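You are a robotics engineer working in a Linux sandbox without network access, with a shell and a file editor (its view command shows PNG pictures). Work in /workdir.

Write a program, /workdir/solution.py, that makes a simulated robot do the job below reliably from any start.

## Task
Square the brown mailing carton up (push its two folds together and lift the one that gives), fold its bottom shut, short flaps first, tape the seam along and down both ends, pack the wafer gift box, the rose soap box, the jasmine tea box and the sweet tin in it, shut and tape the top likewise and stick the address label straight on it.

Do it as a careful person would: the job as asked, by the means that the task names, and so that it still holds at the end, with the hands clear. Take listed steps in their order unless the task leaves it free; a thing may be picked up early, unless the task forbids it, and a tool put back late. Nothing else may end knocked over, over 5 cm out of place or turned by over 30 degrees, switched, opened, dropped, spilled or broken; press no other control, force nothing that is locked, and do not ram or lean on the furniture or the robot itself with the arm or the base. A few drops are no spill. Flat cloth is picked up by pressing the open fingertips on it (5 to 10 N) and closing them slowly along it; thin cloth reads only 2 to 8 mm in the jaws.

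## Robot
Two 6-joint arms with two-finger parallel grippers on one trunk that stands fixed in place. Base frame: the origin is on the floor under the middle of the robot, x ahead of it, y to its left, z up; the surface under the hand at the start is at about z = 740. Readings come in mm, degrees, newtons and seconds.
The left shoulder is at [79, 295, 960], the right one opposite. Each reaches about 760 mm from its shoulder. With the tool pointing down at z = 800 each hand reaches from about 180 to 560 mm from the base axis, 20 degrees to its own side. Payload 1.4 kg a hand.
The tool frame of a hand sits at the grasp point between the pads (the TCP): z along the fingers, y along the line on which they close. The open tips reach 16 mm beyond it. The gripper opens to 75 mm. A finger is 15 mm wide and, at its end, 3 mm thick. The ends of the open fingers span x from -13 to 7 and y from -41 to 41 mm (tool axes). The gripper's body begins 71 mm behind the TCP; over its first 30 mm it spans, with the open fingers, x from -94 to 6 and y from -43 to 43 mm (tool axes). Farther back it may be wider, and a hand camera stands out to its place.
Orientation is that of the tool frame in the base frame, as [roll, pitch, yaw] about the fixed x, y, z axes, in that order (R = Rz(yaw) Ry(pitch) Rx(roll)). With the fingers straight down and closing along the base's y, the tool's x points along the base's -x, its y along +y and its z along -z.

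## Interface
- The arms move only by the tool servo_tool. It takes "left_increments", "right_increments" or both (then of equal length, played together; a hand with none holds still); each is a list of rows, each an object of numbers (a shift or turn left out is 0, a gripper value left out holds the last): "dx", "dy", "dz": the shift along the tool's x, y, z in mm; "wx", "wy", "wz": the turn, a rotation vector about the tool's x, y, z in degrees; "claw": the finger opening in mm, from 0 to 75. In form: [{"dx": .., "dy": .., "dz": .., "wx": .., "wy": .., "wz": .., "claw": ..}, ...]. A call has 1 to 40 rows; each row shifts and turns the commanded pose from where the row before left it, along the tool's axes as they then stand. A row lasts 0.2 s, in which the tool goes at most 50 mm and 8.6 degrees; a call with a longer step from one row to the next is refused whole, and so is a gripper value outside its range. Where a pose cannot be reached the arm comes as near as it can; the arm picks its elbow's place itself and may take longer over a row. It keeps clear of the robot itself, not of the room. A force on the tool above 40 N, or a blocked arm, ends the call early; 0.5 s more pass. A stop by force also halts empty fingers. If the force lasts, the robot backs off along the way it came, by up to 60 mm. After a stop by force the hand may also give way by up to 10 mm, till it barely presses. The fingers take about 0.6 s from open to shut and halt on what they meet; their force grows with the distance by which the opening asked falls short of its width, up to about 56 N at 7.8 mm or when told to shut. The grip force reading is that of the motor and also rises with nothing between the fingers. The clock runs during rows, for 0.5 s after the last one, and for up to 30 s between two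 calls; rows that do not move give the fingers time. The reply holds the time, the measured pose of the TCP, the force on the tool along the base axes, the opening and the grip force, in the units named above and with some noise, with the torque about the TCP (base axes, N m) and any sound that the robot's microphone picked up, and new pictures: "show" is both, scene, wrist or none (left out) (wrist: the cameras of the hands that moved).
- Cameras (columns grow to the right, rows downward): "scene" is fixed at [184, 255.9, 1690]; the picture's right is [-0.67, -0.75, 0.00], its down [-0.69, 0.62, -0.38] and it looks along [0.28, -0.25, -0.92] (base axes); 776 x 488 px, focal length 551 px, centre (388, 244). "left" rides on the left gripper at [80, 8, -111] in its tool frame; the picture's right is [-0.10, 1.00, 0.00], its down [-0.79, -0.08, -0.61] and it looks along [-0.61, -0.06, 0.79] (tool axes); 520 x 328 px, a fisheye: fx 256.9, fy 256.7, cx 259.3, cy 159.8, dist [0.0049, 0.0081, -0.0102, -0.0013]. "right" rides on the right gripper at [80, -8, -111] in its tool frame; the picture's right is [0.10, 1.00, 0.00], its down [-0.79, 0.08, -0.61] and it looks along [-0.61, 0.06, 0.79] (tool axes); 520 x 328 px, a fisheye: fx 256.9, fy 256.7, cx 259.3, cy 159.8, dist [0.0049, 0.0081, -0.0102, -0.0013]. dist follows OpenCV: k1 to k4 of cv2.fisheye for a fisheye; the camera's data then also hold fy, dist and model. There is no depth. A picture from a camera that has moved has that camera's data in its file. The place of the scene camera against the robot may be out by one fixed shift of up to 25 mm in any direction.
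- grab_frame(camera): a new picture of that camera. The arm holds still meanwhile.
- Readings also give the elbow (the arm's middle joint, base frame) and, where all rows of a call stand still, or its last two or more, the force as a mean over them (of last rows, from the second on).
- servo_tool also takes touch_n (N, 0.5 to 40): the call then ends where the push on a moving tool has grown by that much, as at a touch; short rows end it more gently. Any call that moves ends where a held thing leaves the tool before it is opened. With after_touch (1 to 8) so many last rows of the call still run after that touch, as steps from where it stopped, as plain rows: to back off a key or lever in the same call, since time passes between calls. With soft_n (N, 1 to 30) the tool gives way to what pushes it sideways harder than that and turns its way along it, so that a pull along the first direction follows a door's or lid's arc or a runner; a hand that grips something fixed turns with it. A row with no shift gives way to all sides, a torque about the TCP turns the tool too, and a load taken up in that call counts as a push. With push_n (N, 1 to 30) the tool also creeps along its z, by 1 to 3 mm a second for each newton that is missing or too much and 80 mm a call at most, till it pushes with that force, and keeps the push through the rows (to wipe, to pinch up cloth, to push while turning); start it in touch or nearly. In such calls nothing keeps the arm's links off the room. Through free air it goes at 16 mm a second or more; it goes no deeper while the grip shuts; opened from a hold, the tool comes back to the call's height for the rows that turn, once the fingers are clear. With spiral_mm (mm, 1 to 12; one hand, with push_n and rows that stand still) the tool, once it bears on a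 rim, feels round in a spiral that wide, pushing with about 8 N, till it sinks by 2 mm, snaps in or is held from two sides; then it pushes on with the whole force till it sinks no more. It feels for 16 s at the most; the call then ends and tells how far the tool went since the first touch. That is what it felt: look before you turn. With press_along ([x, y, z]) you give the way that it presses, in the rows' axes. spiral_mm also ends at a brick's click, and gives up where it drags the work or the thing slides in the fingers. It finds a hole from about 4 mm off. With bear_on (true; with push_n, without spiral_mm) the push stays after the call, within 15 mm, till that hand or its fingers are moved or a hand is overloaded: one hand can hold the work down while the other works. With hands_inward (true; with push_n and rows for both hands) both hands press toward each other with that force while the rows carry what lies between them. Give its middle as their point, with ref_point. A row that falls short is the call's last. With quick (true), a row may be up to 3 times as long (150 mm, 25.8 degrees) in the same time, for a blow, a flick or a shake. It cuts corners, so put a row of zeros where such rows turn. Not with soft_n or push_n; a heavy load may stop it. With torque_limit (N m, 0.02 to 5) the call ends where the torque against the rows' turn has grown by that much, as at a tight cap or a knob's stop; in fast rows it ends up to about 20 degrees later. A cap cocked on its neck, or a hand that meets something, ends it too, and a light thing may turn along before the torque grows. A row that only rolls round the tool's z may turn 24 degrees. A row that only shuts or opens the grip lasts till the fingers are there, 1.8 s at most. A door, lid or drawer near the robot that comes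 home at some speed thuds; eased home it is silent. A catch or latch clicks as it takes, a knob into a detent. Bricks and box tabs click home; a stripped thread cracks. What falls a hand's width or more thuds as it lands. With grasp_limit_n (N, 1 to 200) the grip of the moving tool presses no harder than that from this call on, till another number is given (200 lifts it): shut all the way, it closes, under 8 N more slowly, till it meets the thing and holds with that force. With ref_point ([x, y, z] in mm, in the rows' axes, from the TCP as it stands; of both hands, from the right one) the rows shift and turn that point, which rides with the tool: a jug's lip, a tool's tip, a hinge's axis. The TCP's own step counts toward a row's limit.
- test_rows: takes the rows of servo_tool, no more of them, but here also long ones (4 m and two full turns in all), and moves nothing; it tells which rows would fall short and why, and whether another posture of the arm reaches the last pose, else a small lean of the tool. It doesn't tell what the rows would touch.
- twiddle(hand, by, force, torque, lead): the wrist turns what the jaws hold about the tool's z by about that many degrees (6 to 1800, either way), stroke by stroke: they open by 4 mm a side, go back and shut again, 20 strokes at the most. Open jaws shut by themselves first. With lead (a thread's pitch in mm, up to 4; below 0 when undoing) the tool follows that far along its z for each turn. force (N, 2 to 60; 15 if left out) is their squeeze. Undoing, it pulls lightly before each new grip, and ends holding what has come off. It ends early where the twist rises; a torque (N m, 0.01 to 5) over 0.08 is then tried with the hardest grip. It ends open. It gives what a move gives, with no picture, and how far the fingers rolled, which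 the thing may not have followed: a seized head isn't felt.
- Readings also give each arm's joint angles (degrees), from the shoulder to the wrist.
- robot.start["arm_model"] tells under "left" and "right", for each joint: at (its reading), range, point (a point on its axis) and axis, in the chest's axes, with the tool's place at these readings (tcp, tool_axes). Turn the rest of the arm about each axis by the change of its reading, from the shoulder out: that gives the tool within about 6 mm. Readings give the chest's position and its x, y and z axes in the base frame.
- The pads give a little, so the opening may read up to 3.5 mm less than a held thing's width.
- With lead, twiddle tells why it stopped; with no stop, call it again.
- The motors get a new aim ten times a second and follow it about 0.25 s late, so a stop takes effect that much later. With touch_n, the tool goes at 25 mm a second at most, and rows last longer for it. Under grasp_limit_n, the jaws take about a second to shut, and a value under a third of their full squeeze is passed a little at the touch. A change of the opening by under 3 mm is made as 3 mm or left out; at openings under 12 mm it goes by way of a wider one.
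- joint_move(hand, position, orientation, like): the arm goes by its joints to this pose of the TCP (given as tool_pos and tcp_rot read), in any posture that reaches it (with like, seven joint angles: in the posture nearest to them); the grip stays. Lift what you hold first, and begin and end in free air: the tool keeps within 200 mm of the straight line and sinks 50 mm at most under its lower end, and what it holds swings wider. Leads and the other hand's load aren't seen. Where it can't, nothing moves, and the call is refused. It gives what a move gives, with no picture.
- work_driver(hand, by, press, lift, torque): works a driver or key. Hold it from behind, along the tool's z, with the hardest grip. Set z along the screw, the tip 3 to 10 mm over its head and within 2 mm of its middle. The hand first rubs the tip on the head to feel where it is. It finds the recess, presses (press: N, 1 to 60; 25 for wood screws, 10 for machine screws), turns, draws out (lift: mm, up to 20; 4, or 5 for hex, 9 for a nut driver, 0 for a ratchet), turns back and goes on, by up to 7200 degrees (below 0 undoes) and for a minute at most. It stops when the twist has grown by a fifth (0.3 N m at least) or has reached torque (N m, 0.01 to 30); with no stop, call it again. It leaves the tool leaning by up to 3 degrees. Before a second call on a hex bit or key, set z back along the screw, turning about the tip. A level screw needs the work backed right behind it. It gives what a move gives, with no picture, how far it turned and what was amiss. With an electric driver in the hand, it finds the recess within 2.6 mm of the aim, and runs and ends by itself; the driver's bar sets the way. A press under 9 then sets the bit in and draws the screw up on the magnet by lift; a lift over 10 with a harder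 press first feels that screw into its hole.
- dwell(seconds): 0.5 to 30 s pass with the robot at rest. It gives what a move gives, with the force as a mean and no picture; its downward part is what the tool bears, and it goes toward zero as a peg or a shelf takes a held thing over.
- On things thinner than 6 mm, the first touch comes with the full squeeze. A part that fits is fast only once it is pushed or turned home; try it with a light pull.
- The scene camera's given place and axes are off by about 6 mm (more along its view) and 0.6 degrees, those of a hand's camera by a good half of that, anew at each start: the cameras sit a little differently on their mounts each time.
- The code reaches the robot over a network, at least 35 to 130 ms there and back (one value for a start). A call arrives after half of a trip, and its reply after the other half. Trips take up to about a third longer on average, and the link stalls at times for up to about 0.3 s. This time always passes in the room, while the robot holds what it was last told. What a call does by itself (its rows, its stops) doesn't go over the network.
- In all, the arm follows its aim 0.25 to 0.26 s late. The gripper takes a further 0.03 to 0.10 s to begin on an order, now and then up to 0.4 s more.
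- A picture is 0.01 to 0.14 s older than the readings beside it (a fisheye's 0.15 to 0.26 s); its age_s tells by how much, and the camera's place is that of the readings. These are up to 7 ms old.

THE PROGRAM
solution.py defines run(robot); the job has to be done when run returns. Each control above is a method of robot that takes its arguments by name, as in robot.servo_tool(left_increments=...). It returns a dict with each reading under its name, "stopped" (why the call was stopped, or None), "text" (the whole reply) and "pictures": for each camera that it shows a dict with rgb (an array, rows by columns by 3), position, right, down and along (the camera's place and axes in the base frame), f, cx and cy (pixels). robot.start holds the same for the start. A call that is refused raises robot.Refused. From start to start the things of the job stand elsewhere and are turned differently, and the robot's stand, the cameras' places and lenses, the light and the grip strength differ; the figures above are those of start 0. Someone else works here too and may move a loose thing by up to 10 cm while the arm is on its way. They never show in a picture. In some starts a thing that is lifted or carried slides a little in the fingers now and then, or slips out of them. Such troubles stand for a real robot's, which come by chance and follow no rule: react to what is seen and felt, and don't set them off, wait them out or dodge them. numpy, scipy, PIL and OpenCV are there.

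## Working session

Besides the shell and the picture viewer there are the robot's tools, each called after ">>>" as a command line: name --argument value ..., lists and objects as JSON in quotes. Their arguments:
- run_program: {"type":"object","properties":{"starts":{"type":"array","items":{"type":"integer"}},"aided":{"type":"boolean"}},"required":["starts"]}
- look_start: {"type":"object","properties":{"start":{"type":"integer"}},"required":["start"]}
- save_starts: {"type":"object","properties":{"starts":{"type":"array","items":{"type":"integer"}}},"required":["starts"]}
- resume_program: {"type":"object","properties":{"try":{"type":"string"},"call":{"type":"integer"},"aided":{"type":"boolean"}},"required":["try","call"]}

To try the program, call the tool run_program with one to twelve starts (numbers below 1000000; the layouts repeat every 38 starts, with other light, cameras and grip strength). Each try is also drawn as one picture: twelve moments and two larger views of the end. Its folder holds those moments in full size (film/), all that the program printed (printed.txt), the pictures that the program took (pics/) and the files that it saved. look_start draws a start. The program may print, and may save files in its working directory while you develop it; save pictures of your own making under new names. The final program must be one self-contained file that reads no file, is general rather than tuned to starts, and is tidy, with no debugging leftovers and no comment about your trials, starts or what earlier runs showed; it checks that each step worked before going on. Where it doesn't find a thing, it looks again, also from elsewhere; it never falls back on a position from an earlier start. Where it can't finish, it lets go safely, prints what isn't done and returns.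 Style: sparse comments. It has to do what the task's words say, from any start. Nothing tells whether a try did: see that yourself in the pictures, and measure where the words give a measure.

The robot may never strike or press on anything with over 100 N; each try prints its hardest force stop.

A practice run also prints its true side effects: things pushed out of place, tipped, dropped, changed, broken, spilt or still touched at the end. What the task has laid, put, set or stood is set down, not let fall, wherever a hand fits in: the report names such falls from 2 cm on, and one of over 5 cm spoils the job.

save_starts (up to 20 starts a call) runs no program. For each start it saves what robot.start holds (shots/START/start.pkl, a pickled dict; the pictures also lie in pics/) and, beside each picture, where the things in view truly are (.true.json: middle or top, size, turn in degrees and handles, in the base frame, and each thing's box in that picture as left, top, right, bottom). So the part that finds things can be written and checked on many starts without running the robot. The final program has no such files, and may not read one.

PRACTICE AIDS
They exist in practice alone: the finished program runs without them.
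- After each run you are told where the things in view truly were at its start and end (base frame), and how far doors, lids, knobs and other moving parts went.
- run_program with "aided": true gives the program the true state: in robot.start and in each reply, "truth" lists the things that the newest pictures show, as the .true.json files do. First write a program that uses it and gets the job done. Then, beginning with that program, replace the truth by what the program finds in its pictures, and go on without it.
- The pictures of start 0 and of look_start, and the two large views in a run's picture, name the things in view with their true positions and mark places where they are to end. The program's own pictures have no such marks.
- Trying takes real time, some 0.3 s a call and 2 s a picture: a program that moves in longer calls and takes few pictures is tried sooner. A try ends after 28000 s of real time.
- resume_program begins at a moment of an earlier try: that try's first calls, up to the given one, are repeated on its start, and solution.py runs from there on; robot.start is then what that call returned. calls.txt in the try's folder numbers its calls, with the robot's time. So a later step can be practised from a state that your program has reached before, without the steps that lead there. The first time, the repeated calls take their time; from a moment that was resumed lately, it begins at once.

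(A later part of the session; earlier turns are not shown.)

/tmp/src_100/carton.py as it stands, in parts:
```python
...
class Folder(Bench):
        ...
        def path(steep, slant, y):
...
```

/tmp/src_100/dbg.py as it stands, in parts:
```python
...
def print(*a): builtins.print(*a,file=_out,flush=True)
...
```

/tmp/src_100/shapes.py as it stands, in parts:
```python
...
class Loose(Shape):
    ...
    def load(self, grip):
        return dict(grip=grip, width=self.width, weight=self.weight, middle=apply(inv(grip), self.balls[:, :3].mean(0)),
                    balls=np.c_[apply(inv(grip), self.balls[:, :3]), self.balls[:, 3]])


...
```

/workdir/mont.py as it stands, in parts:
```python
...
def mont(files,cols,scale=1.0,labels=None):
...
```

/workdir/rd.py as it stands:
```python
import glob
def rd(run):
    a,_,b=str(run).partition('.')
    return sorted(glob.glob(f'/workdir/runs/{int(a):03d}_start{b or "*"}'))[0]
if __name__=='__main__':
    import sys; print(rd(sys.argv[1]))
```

View /workdir/v/a.png

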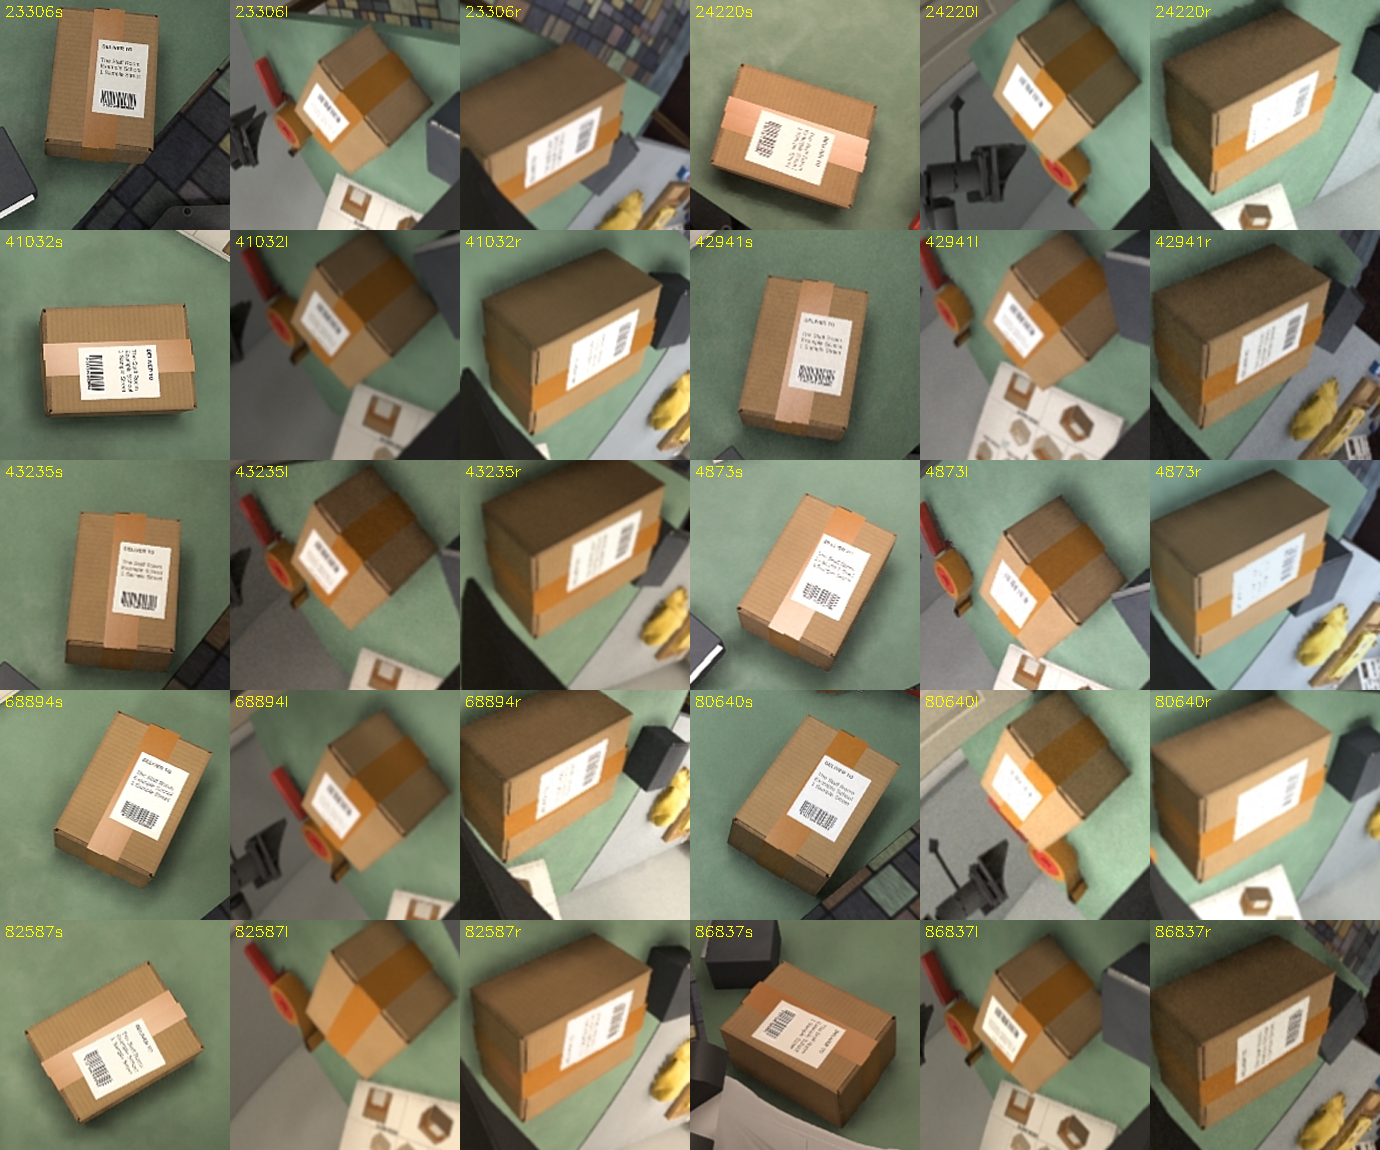

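```bash
cd /workdir && ls runs | grep '^100' ; ls runs/100_start24220 runs/100_start24220/film; cat runs/100_start24220/printed.txt
```

```text
100_start23306
100_start24220
100_start41032
100_start42941
100_start43235
100_start4873
100_start68894
100_start80640
100_start82587
100_start86837
runs/100_start24220:
calls.txt
film
film.png
pics
printed.txt
solution.py

runs/100_start24220/film:
00_0s.png
01_139s.png
02_429s.png
03_554s.png
04_649s.png
05_736s.png
06_810s.png
07_966s.png
08_986s.png
09_1047s.png
10_1133s.png
11_1158s.png
```

```bash
cd /workdir && for d in runs/100_start*; do echo "== $d: $(cmp $d/solution.py solution.py && echo same) ; calls $(wc -l < $d/calls.txt)"; cat $d/printed.txt; done; python3 -c "
import ast;s=open('solution.py').read();ast.parse(s);print(len(s.splitlines()))"; grep -nE "open\(|pickle|np\.load|imread|imwrite|truth" solution.py; grep -n "^import\|^from" solution.py
```

```text
== runs/100_start23306: same ; calls 831
== runs/100_start24220: same ; calls 660
== runs/100_start41032: same ; calls 654
== runs/100_start42941: same ; calls 622
== runs/100_start43235: same ; calls 677
== runs/100_start4873: same ; calls 695
== runs/100_start68894: same ; calls 662
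== runs/100_start80640: same ; calls 656
While packing the wafer gift box: the wafer gift box slipped out of the fingers.
== runs/100_start82587: same ; calls 660
While squaring the carton up: the carton did not give.
While shutting and taping its top: the gun slipped out of the fingers.
== runs/100_start86837: same ; calls 684
2293
2:from contextlib import suppress
3:from itertools import product
5:import cv2
6:import numpy as np
7:from scipy import ndimage
8:from scipy.optimize import least_squares
9:from scipy.sparse.csgraph import dijkstra
10:from scipy.spatial.transform import Rotation
```

View /workdir/runs/100_start82587/film.png

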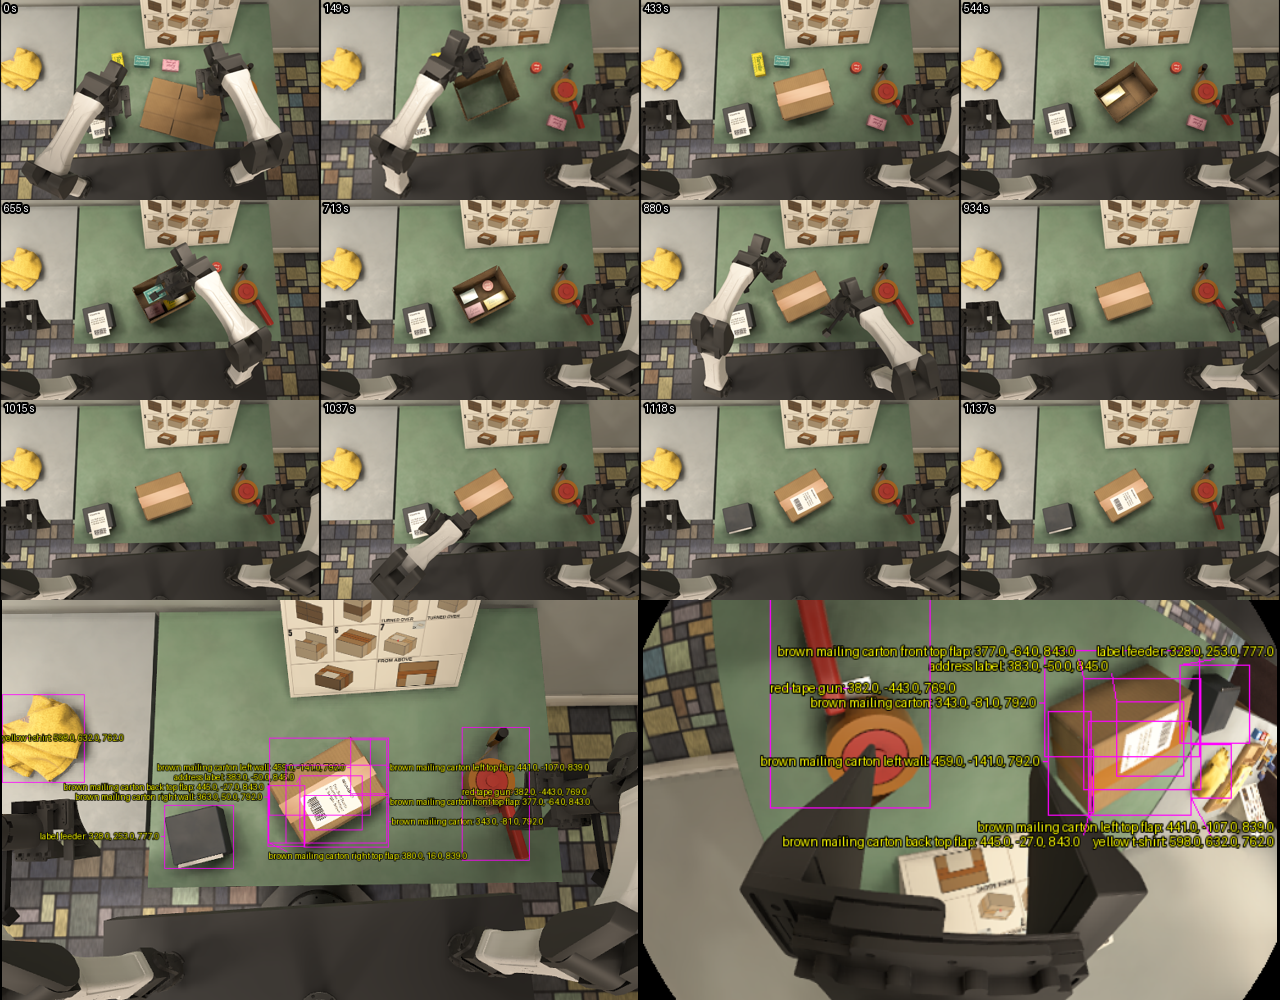

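```bash
cd /workdir && cat mont.py; cat cq.py; ls runs/100_start24220/pics | grep png | tr '\n' ' '; echo; cat runs/100_start24220/pics/$(ls runs/100_start24220/pics | grep left.json | sed -n 5p); sed -n 1,12p runs/100_start24220/calls.txt | cut -c1-200; grep -c grab_frame runs/100_start24220/calls.txt
```

```text
import sys,cv2,numpy as np
def mont(files,cols,scale=1.0,labels=None):
    ims=[cv2.imread(f) if isinstance(f,str) else f for f in files]
    h=max(i.shape[0] for i in ims); w=max(i.shape[1] for i in ims)
    out=[]
    for k,i in enumerate(ims):
        c=np.zeros((h,w,3),np.uint8); c[:i.shape[0],:i.shape[1]]=i
        c=cv2.resize(c,None,fx=scale,fy=scale,interpolation=cv2.INTER_AREA if scale<1 else cv2.INTER_CUBIC)
        if labels: cv2.putText(c,str(labels[k]),(4,16),0,0.5,(0,255,255),1)
        out.append(c)
    while len(out)%cols: out.append(np.zeros_like(out[0]))
    return np.vstack([np.hstack(out[i:i+cols]) for i in range(0,len(out),cols)])
if __name__=='__main__':
    o,cols,scale=sys.argv[1],int(sys.argv[2]),float(sys.argv[3])
    fs=sys.argv[4:]
    cv2.imwrite(o,mont(fs,cols,scale,[f.split('/')[-1][:-4] if 'shots' not in f else f.split('/')[1] for f in fs]))
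# cq.py RUN cols scale cam t0 t1 [x0,y0,x1,y1]: pictures of a clean run by robot time
import sys,glob,os,cv2
from mont import mont
from rd import rd
d=rd(sys.argv[1]); C=[l.split() for l in open(d+'/calls.txt')]
F=sorted(glob.glob(d+'/pics/*.png'),key=lambda f:int(os.path.basename(f).split('_')[0]))[11:]
G=[c for c in C if c[3]=='grab_frame']; assert len(F)==len(G),(len(F),len(G))
S=[(f,c) for f,c in zip(F,G) if os.path.basename(f).split('_')[1][0] in sys.argv[4] and float(sys.argv[5])<=float(c[1])<=float(sys.argv[6])]
b=[int(x) for x in sys.argv[7].split(',')] if len(sys.argv)>7 else (0,0,999,999)
m=mont([cv2.imread(f)[b[1]:b[3],b[0]:b[2]].copy() for f,c in S],int(sys.argv[2]),float(sys.argv[3]),['#%s %ss'%(c[0],c[1]) for f,c in S]); print(m.shape,len(S)); cv2.imwrite('v/a.png',m)
000_left.png 000_right.png 000_scene.png 001_left.png 001_right.png 002_left.png 002_right.png 004_left.png 004_right.png 005_left.png 005_right.png 007_scene.png 011_scene.png 012_right.png 027_scene.png 028_left.png 029_right.png 031_scene.png 032_left.png 033_right.png 044_scene.png 045_left.png 046_right.png 049_scene.png 050_left.png 051_right.png 067_scene.png 068_left.png 069_right.png 071_scene.png 081_scene.png 082_left.png 083_right.png 087_scene.png 099_scene.png 100_left.png 101_right.png 103_scene.png 130_scene.png 131_right.png 138_right.png 142_right.png 150_right.png 151_scene.png 171_scene.png 172_left.png 173_right.png 176_scene.png 182_scene.png 183_left.png 184_right.png 187_scene.png 193_scene.png 194_left.png 195_right.png 198_scene.png 204_scene.png 205_left.png 206_right.png 208_scene.png 209_right.png 215_right.png 219_right.png 220_scene.png 240_scene.png 241_left.png 242_right.png 245_scene.png 251_scene.png 252_left.png 253_right.png 255_scene.png 263_scene.png 264_left.png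 265_right.png 267_scene.png 268_left.png 278_scene.png 279_left.png 280_right.png 282_scene.png 283_left.png 284_right.png 286_scene.png 287_right.png 295_scene.png 301_scene.png 302_left.png 303_right.png 305_scene.png 306_right.png 319_scene.png 320_left.png 321_right.png 323_scene.png 324_left.png 325_right.png 327_scene.png 328_right.png 335_scene.png 341_scene.png 342_left.png 343_right.png 346_scene.png 352_scene.png 353_left.png 354_right.png 357_scene.png 363_scene.png 364_left.png 365_right.png 368_scene.png 374_scene.png 375_left.png 376_right.png 378_scene.png 379_left.png 390_scene.png 391_left.png 392_right.png 394_scene.png 395_left.png 396_right.png 398_scene.png 399_right.png 407_scene.png 413_scene.png 414_left.png 415_right.png 417_right.png 419_right.png 421_scene.png 422_left.png 423_right.png 425_scene.png 426_right.png 437_scene.png 438_left.png 439_right.png 441_scene.png 442_left.png 443_right.png 445_scene.png 446_right.png 453_scene.png 459_scene.png 460_left.png 461_right.png 463_right.png 465_scene.png 466_left.png 467_right.png 470_scene.png 480_scene.png 481_left.png 482_right.png 484_scene.png 509_scene.png 510_right.png 516_right.png 519_right.png 526_right.png 527_scene.png 546_scene.png 547_left.png 548_right.png 551_scene.png 557_scene.png 558_left.png 559_right.png 562_scene.png 568_scene.png 569_left.png 570_right.png 573_scene.png 579_scene.png 580_left.png 581_right.png 583_scene.png 584_right.png 590_right.png 594_right.png 595_scene.png 614_scene.png 615_left.png 616_right.png 619_scene.png 625_scene.png 626_left.png 627_right.png 629_scene.png 630_left.png 640_scene.png 641_right.png 665_scene.png 666_left.png 667_right.png 669_scene.png 670_right.png 683_scene.png 684_left.png 685_right.png 
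{"position": [211.2, 464.6, 1076.2], "right": [0.1266, 0.9364, -0.3274], "down": [0.7309, 0.1351, 0.6691], "along": [0.6707, -0.324, -0.6672], "f": 256.9, "cx": 259.3, "cy": 159.8, "fy": 256.7, "dist": [0.0049, 0.0081, -0.0102, -0.0013], "model": "fisheye", "age_s": 0.215}1 3.2 s servo_tool
2 6.0 s servo_tool
3 9.8 s servo_tool
4 12.8 s servo_tool
5 13.1 s grab_frame
6 37.5 s servo_tool
7 39.9 s servo_tool
8 39.9 s grab_frame
9 40.0 s grab_frame
10 41.3 s servo_tool
11 42.7 s servo_tool
12 43.7 s servo_tool
191
```

```bash
cd /workdir && cat > /tmp/chk.py <<'E'
import glob,os,json,cv2,numpy as np
from mont import mont
def crop(f,r0=175,rh=75):
    c=json.load(open(f[:-3]+'json')); im=cv2.imread(f)
    p=np.array([c['right'],c['down'],c['along']])@(np.array([415,-55,850])-c['position'])
    if 'scene' in f: q=p[:2]/p[2]*c['f']+(c['cx'],c['cy']); r=int(r0/p[2]*c['f'])
    else: q=p[:2]/np.hypot(*p[:2])*np.arctan2(np.hypot(*p[:2]),p[2])*c['f']+(c['cx'],c['cy']); r=rh
    return cv2.resize(cv2.getRectSubPix(im,(2*r,2*r),tuple(q)),(200,200),interpolation=cv2.INTER_CUBIC)
I=[];N=[]
for d in sorted(glob.glob('runs/100_start*')):
    F=sorted(glob.glob(d+'/pics/*.png'),key=lambda f:int(os.path.basename(f).split('_')[0]))
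    n=[int(os.path.basename(f).split('_')[0]) for f in F]; k=''.join(os.path.basename(f).split('_')[1][0] for f in F)
    i=k.index('sls',20); j=k.rindex('slr',0,i); s=d.split('start')[1]
    for a in range(3): I.append(crop(F[j+a],rh=90)); N.append(s+' b'+k[j+a])
    g=[a for a in range(i,len(F)-1) if n[a]-n[a-1]>=23 and k[a:a+2]=='sr'][-1]
    j=k.rindex('slrr',0,g)+3
    im=cv2.imread(F[j]); I.append(cv2.resize(im[:,96:424],(200,200),interpolation=cv2.INTER_AREA)); N.append(s+' in')
cv2.imwrite('v/a.png',mont(I,8,1,N))
E
python3 - < /tmp/chk.py && echo ok
```

```text
ok
```

View /workdir/v/a.png

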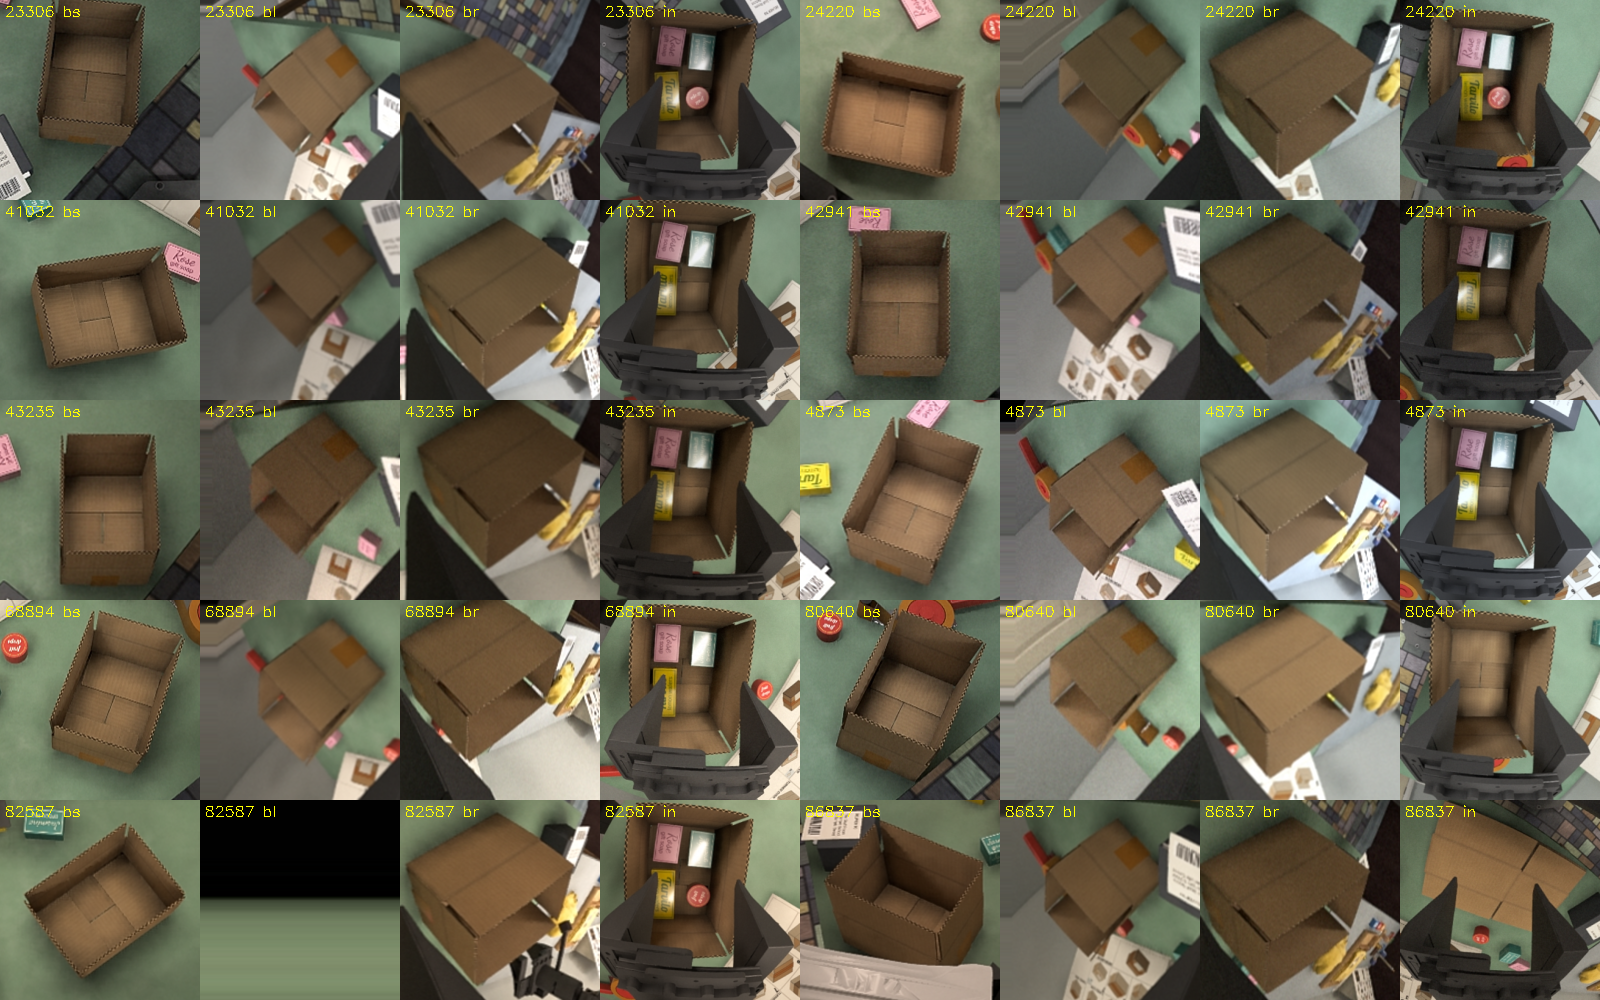

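```bash
cd /workdir && cat > /tmp/chk.py <<'E'
import glob,os,json,cv2,numpy as np
from mont import mont
J=lambda f: json.load(open(f[:-3]+'json'))
def crop(f,z=850,r0=175,rh=75):
    c=J(f); im=cv2.imread(f)
    p=np.array([c['right'],c['down'],c['along']])@(np.array([415,-55,z])-c['position'])
    if 'scene' in f: q=p[:2]/p[2]*c['f']+(c['cx'],c['cy']); r=int(r0/p[2]*c['f'])
    else: q=p[:2]/np.hypot(*p[:2])*np.arctan2(np.hypot(*p[:2]),p[2])*c['f']+(c['cx'],c['cy']); r=rh
    return cv2.resize(cv2.getRectSubPix(im,(2*r,2*r),tuple(q)),(200,200),interpolation=cv2.INTER_CUBIC)
I=[];N=[]
for d in sorted(glob.glob('runs/100_start*')):
    F=sorted(glob.glob(d+'/pics/*.png'),key=lambda f:int(os.path.basename(f).split('_')[0]))
    n=[int(os.path.basename(f).split('_')[0]) for f in F]; k=''.join(os.path.basename(f).split('_')[1][0] for f in F); s=d.split('start')[1]
    into=[a for a in range(20,len(F)) if k[a]=='r' and J(F[a])['position'][2]>1030 and abs(J(F[a])['position'][1]+55)<130 and J(F[a])['along'][2]<-.9]
    G=[a for a in range(20,len(F)-2) if k[a-3:a+3]=='rrsslr' and n[a]-n[a-1]>=15]
    print(s,[n[a] for a in into],[n[a] for a in G])
    j=G[1]
    for a in range(3): I.append(crop(F[j+a],900,rh=90)); N.append(s+' b'+k[j+a])
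    j=[a for a in into if a<G[-2]][-1]
    im=cv2.imread(F[j]); I.append(cv2.resize(im[:,96:424],(200,200),interpolation=cv2.INTER_AREA)); N.append(s+' in %d'%n[j])
cv2.imwrite('v/a.png',mont(I,8,1,N))
E
python3 - < /tmp/chk.py && echo ok
```

```text
23306 [613] [192, 233, 296, 694, 780]
24220 [417, 419, 463] [171, 240, 546, 614]
41032 [442, 444] [187, 257, 544, 611]
42941 [416] [190, 246, 514, 579]
43235 [437] [171, 229, 563, 631]
4873 [476, 478] [192, 248, 578, 646]
68894 [434, 436] [198, 264, 554, 619]
80640 [297, 299] [174, 231, 545, 612]
82587 [333, 419, 421, 445] [205, 262, 526, 612]
86837 [] [189, 244, 573, 640]Traceback (most recent call last):
  File "<stdin>", line 19, in <module>
IndexError: list index out of range
```

```bash
cd /workdir && python3 - <<'E'
s=open('/tmp/chk.py').read()
a=s.index("    j=[a for a in into"); b=s.index("cv2.imwrite('v/a.png'")
s=s[:a]+"""    S=[a for a in range(G[-2]) if k[a]=='s']
    g=[i for i,a in enumerate(S) if n[a]-n[a-1]>=20][-1]
    j=S[g-3]; I.append(crop(F[j],820,150)); N.append(s+' in %d'%n[j])
"""+s[b:]
open('/tmp/chk.py','w').write(s)
E
python3 - < /tmp/chk.py && echo ok
```

```text
23306 [613] [192, 233, 296, 694, 780]
24220 [417, 419, 463] [171, 240, 546, 614]
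41032 [442, 444] [187, 257, 544, 611]
42941 [416] [190, 246, 514, 579]
43235 [437] [171, 229, 563, 631]
4873 [476, 478] [192, 248, 578, 646]
68894 [434, 436] [198, 264, 554, 619]
80640 [297, 299] [174, 231, 545, 612]
82587 [333, 419, 421, 445] [205, 262, 526, 612]
86837 [] [189, 244, 573, 640]
ok
```

View /workdir/v/a.png

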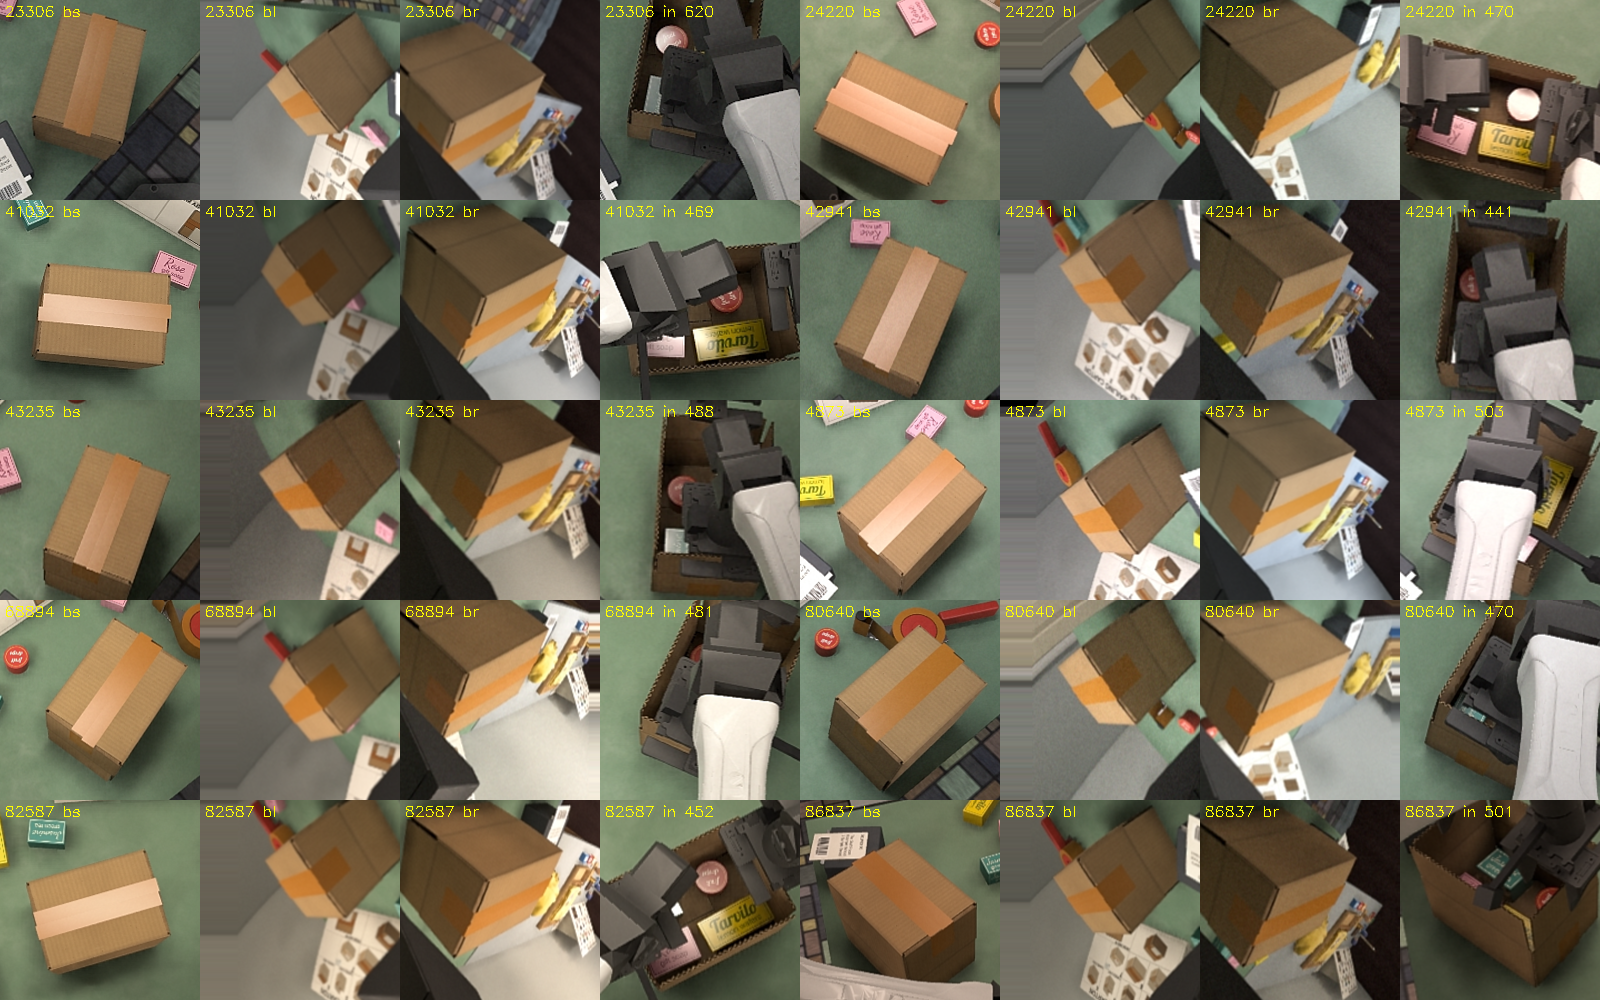

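```bash
cd /workdir && python3 - <<'E'
s=open('/tmp/chk.py').read()
s=s.replace("    for a in range(3): I.append(crop(F[j+a],900,rh=90)); N.append(s+' b'+k[j+a])\n","").replace("S[g-3]","S[g-4]").replace("mont(I,8,1,N)","mont(I,6,1.2,N)").replace("    print(s,[n[a] for a in into],[n[a] for a in G])\n","")
s=s.replace("cv2.imwrite('v/a.png'","    im=cv2.imread(F[j-1]); I.append(cv2.resize(im[:,96:424],(200,200),interpolation=cv2.INTER_AREA)); N.append(s+' '+k[j-1])\ncv2.imwrite('v/a.png'")
open('/tmp/chk2.py','w').write(s)
E
python3 - < /tmp/chk2.py && echo ok
```

```text
ok
```

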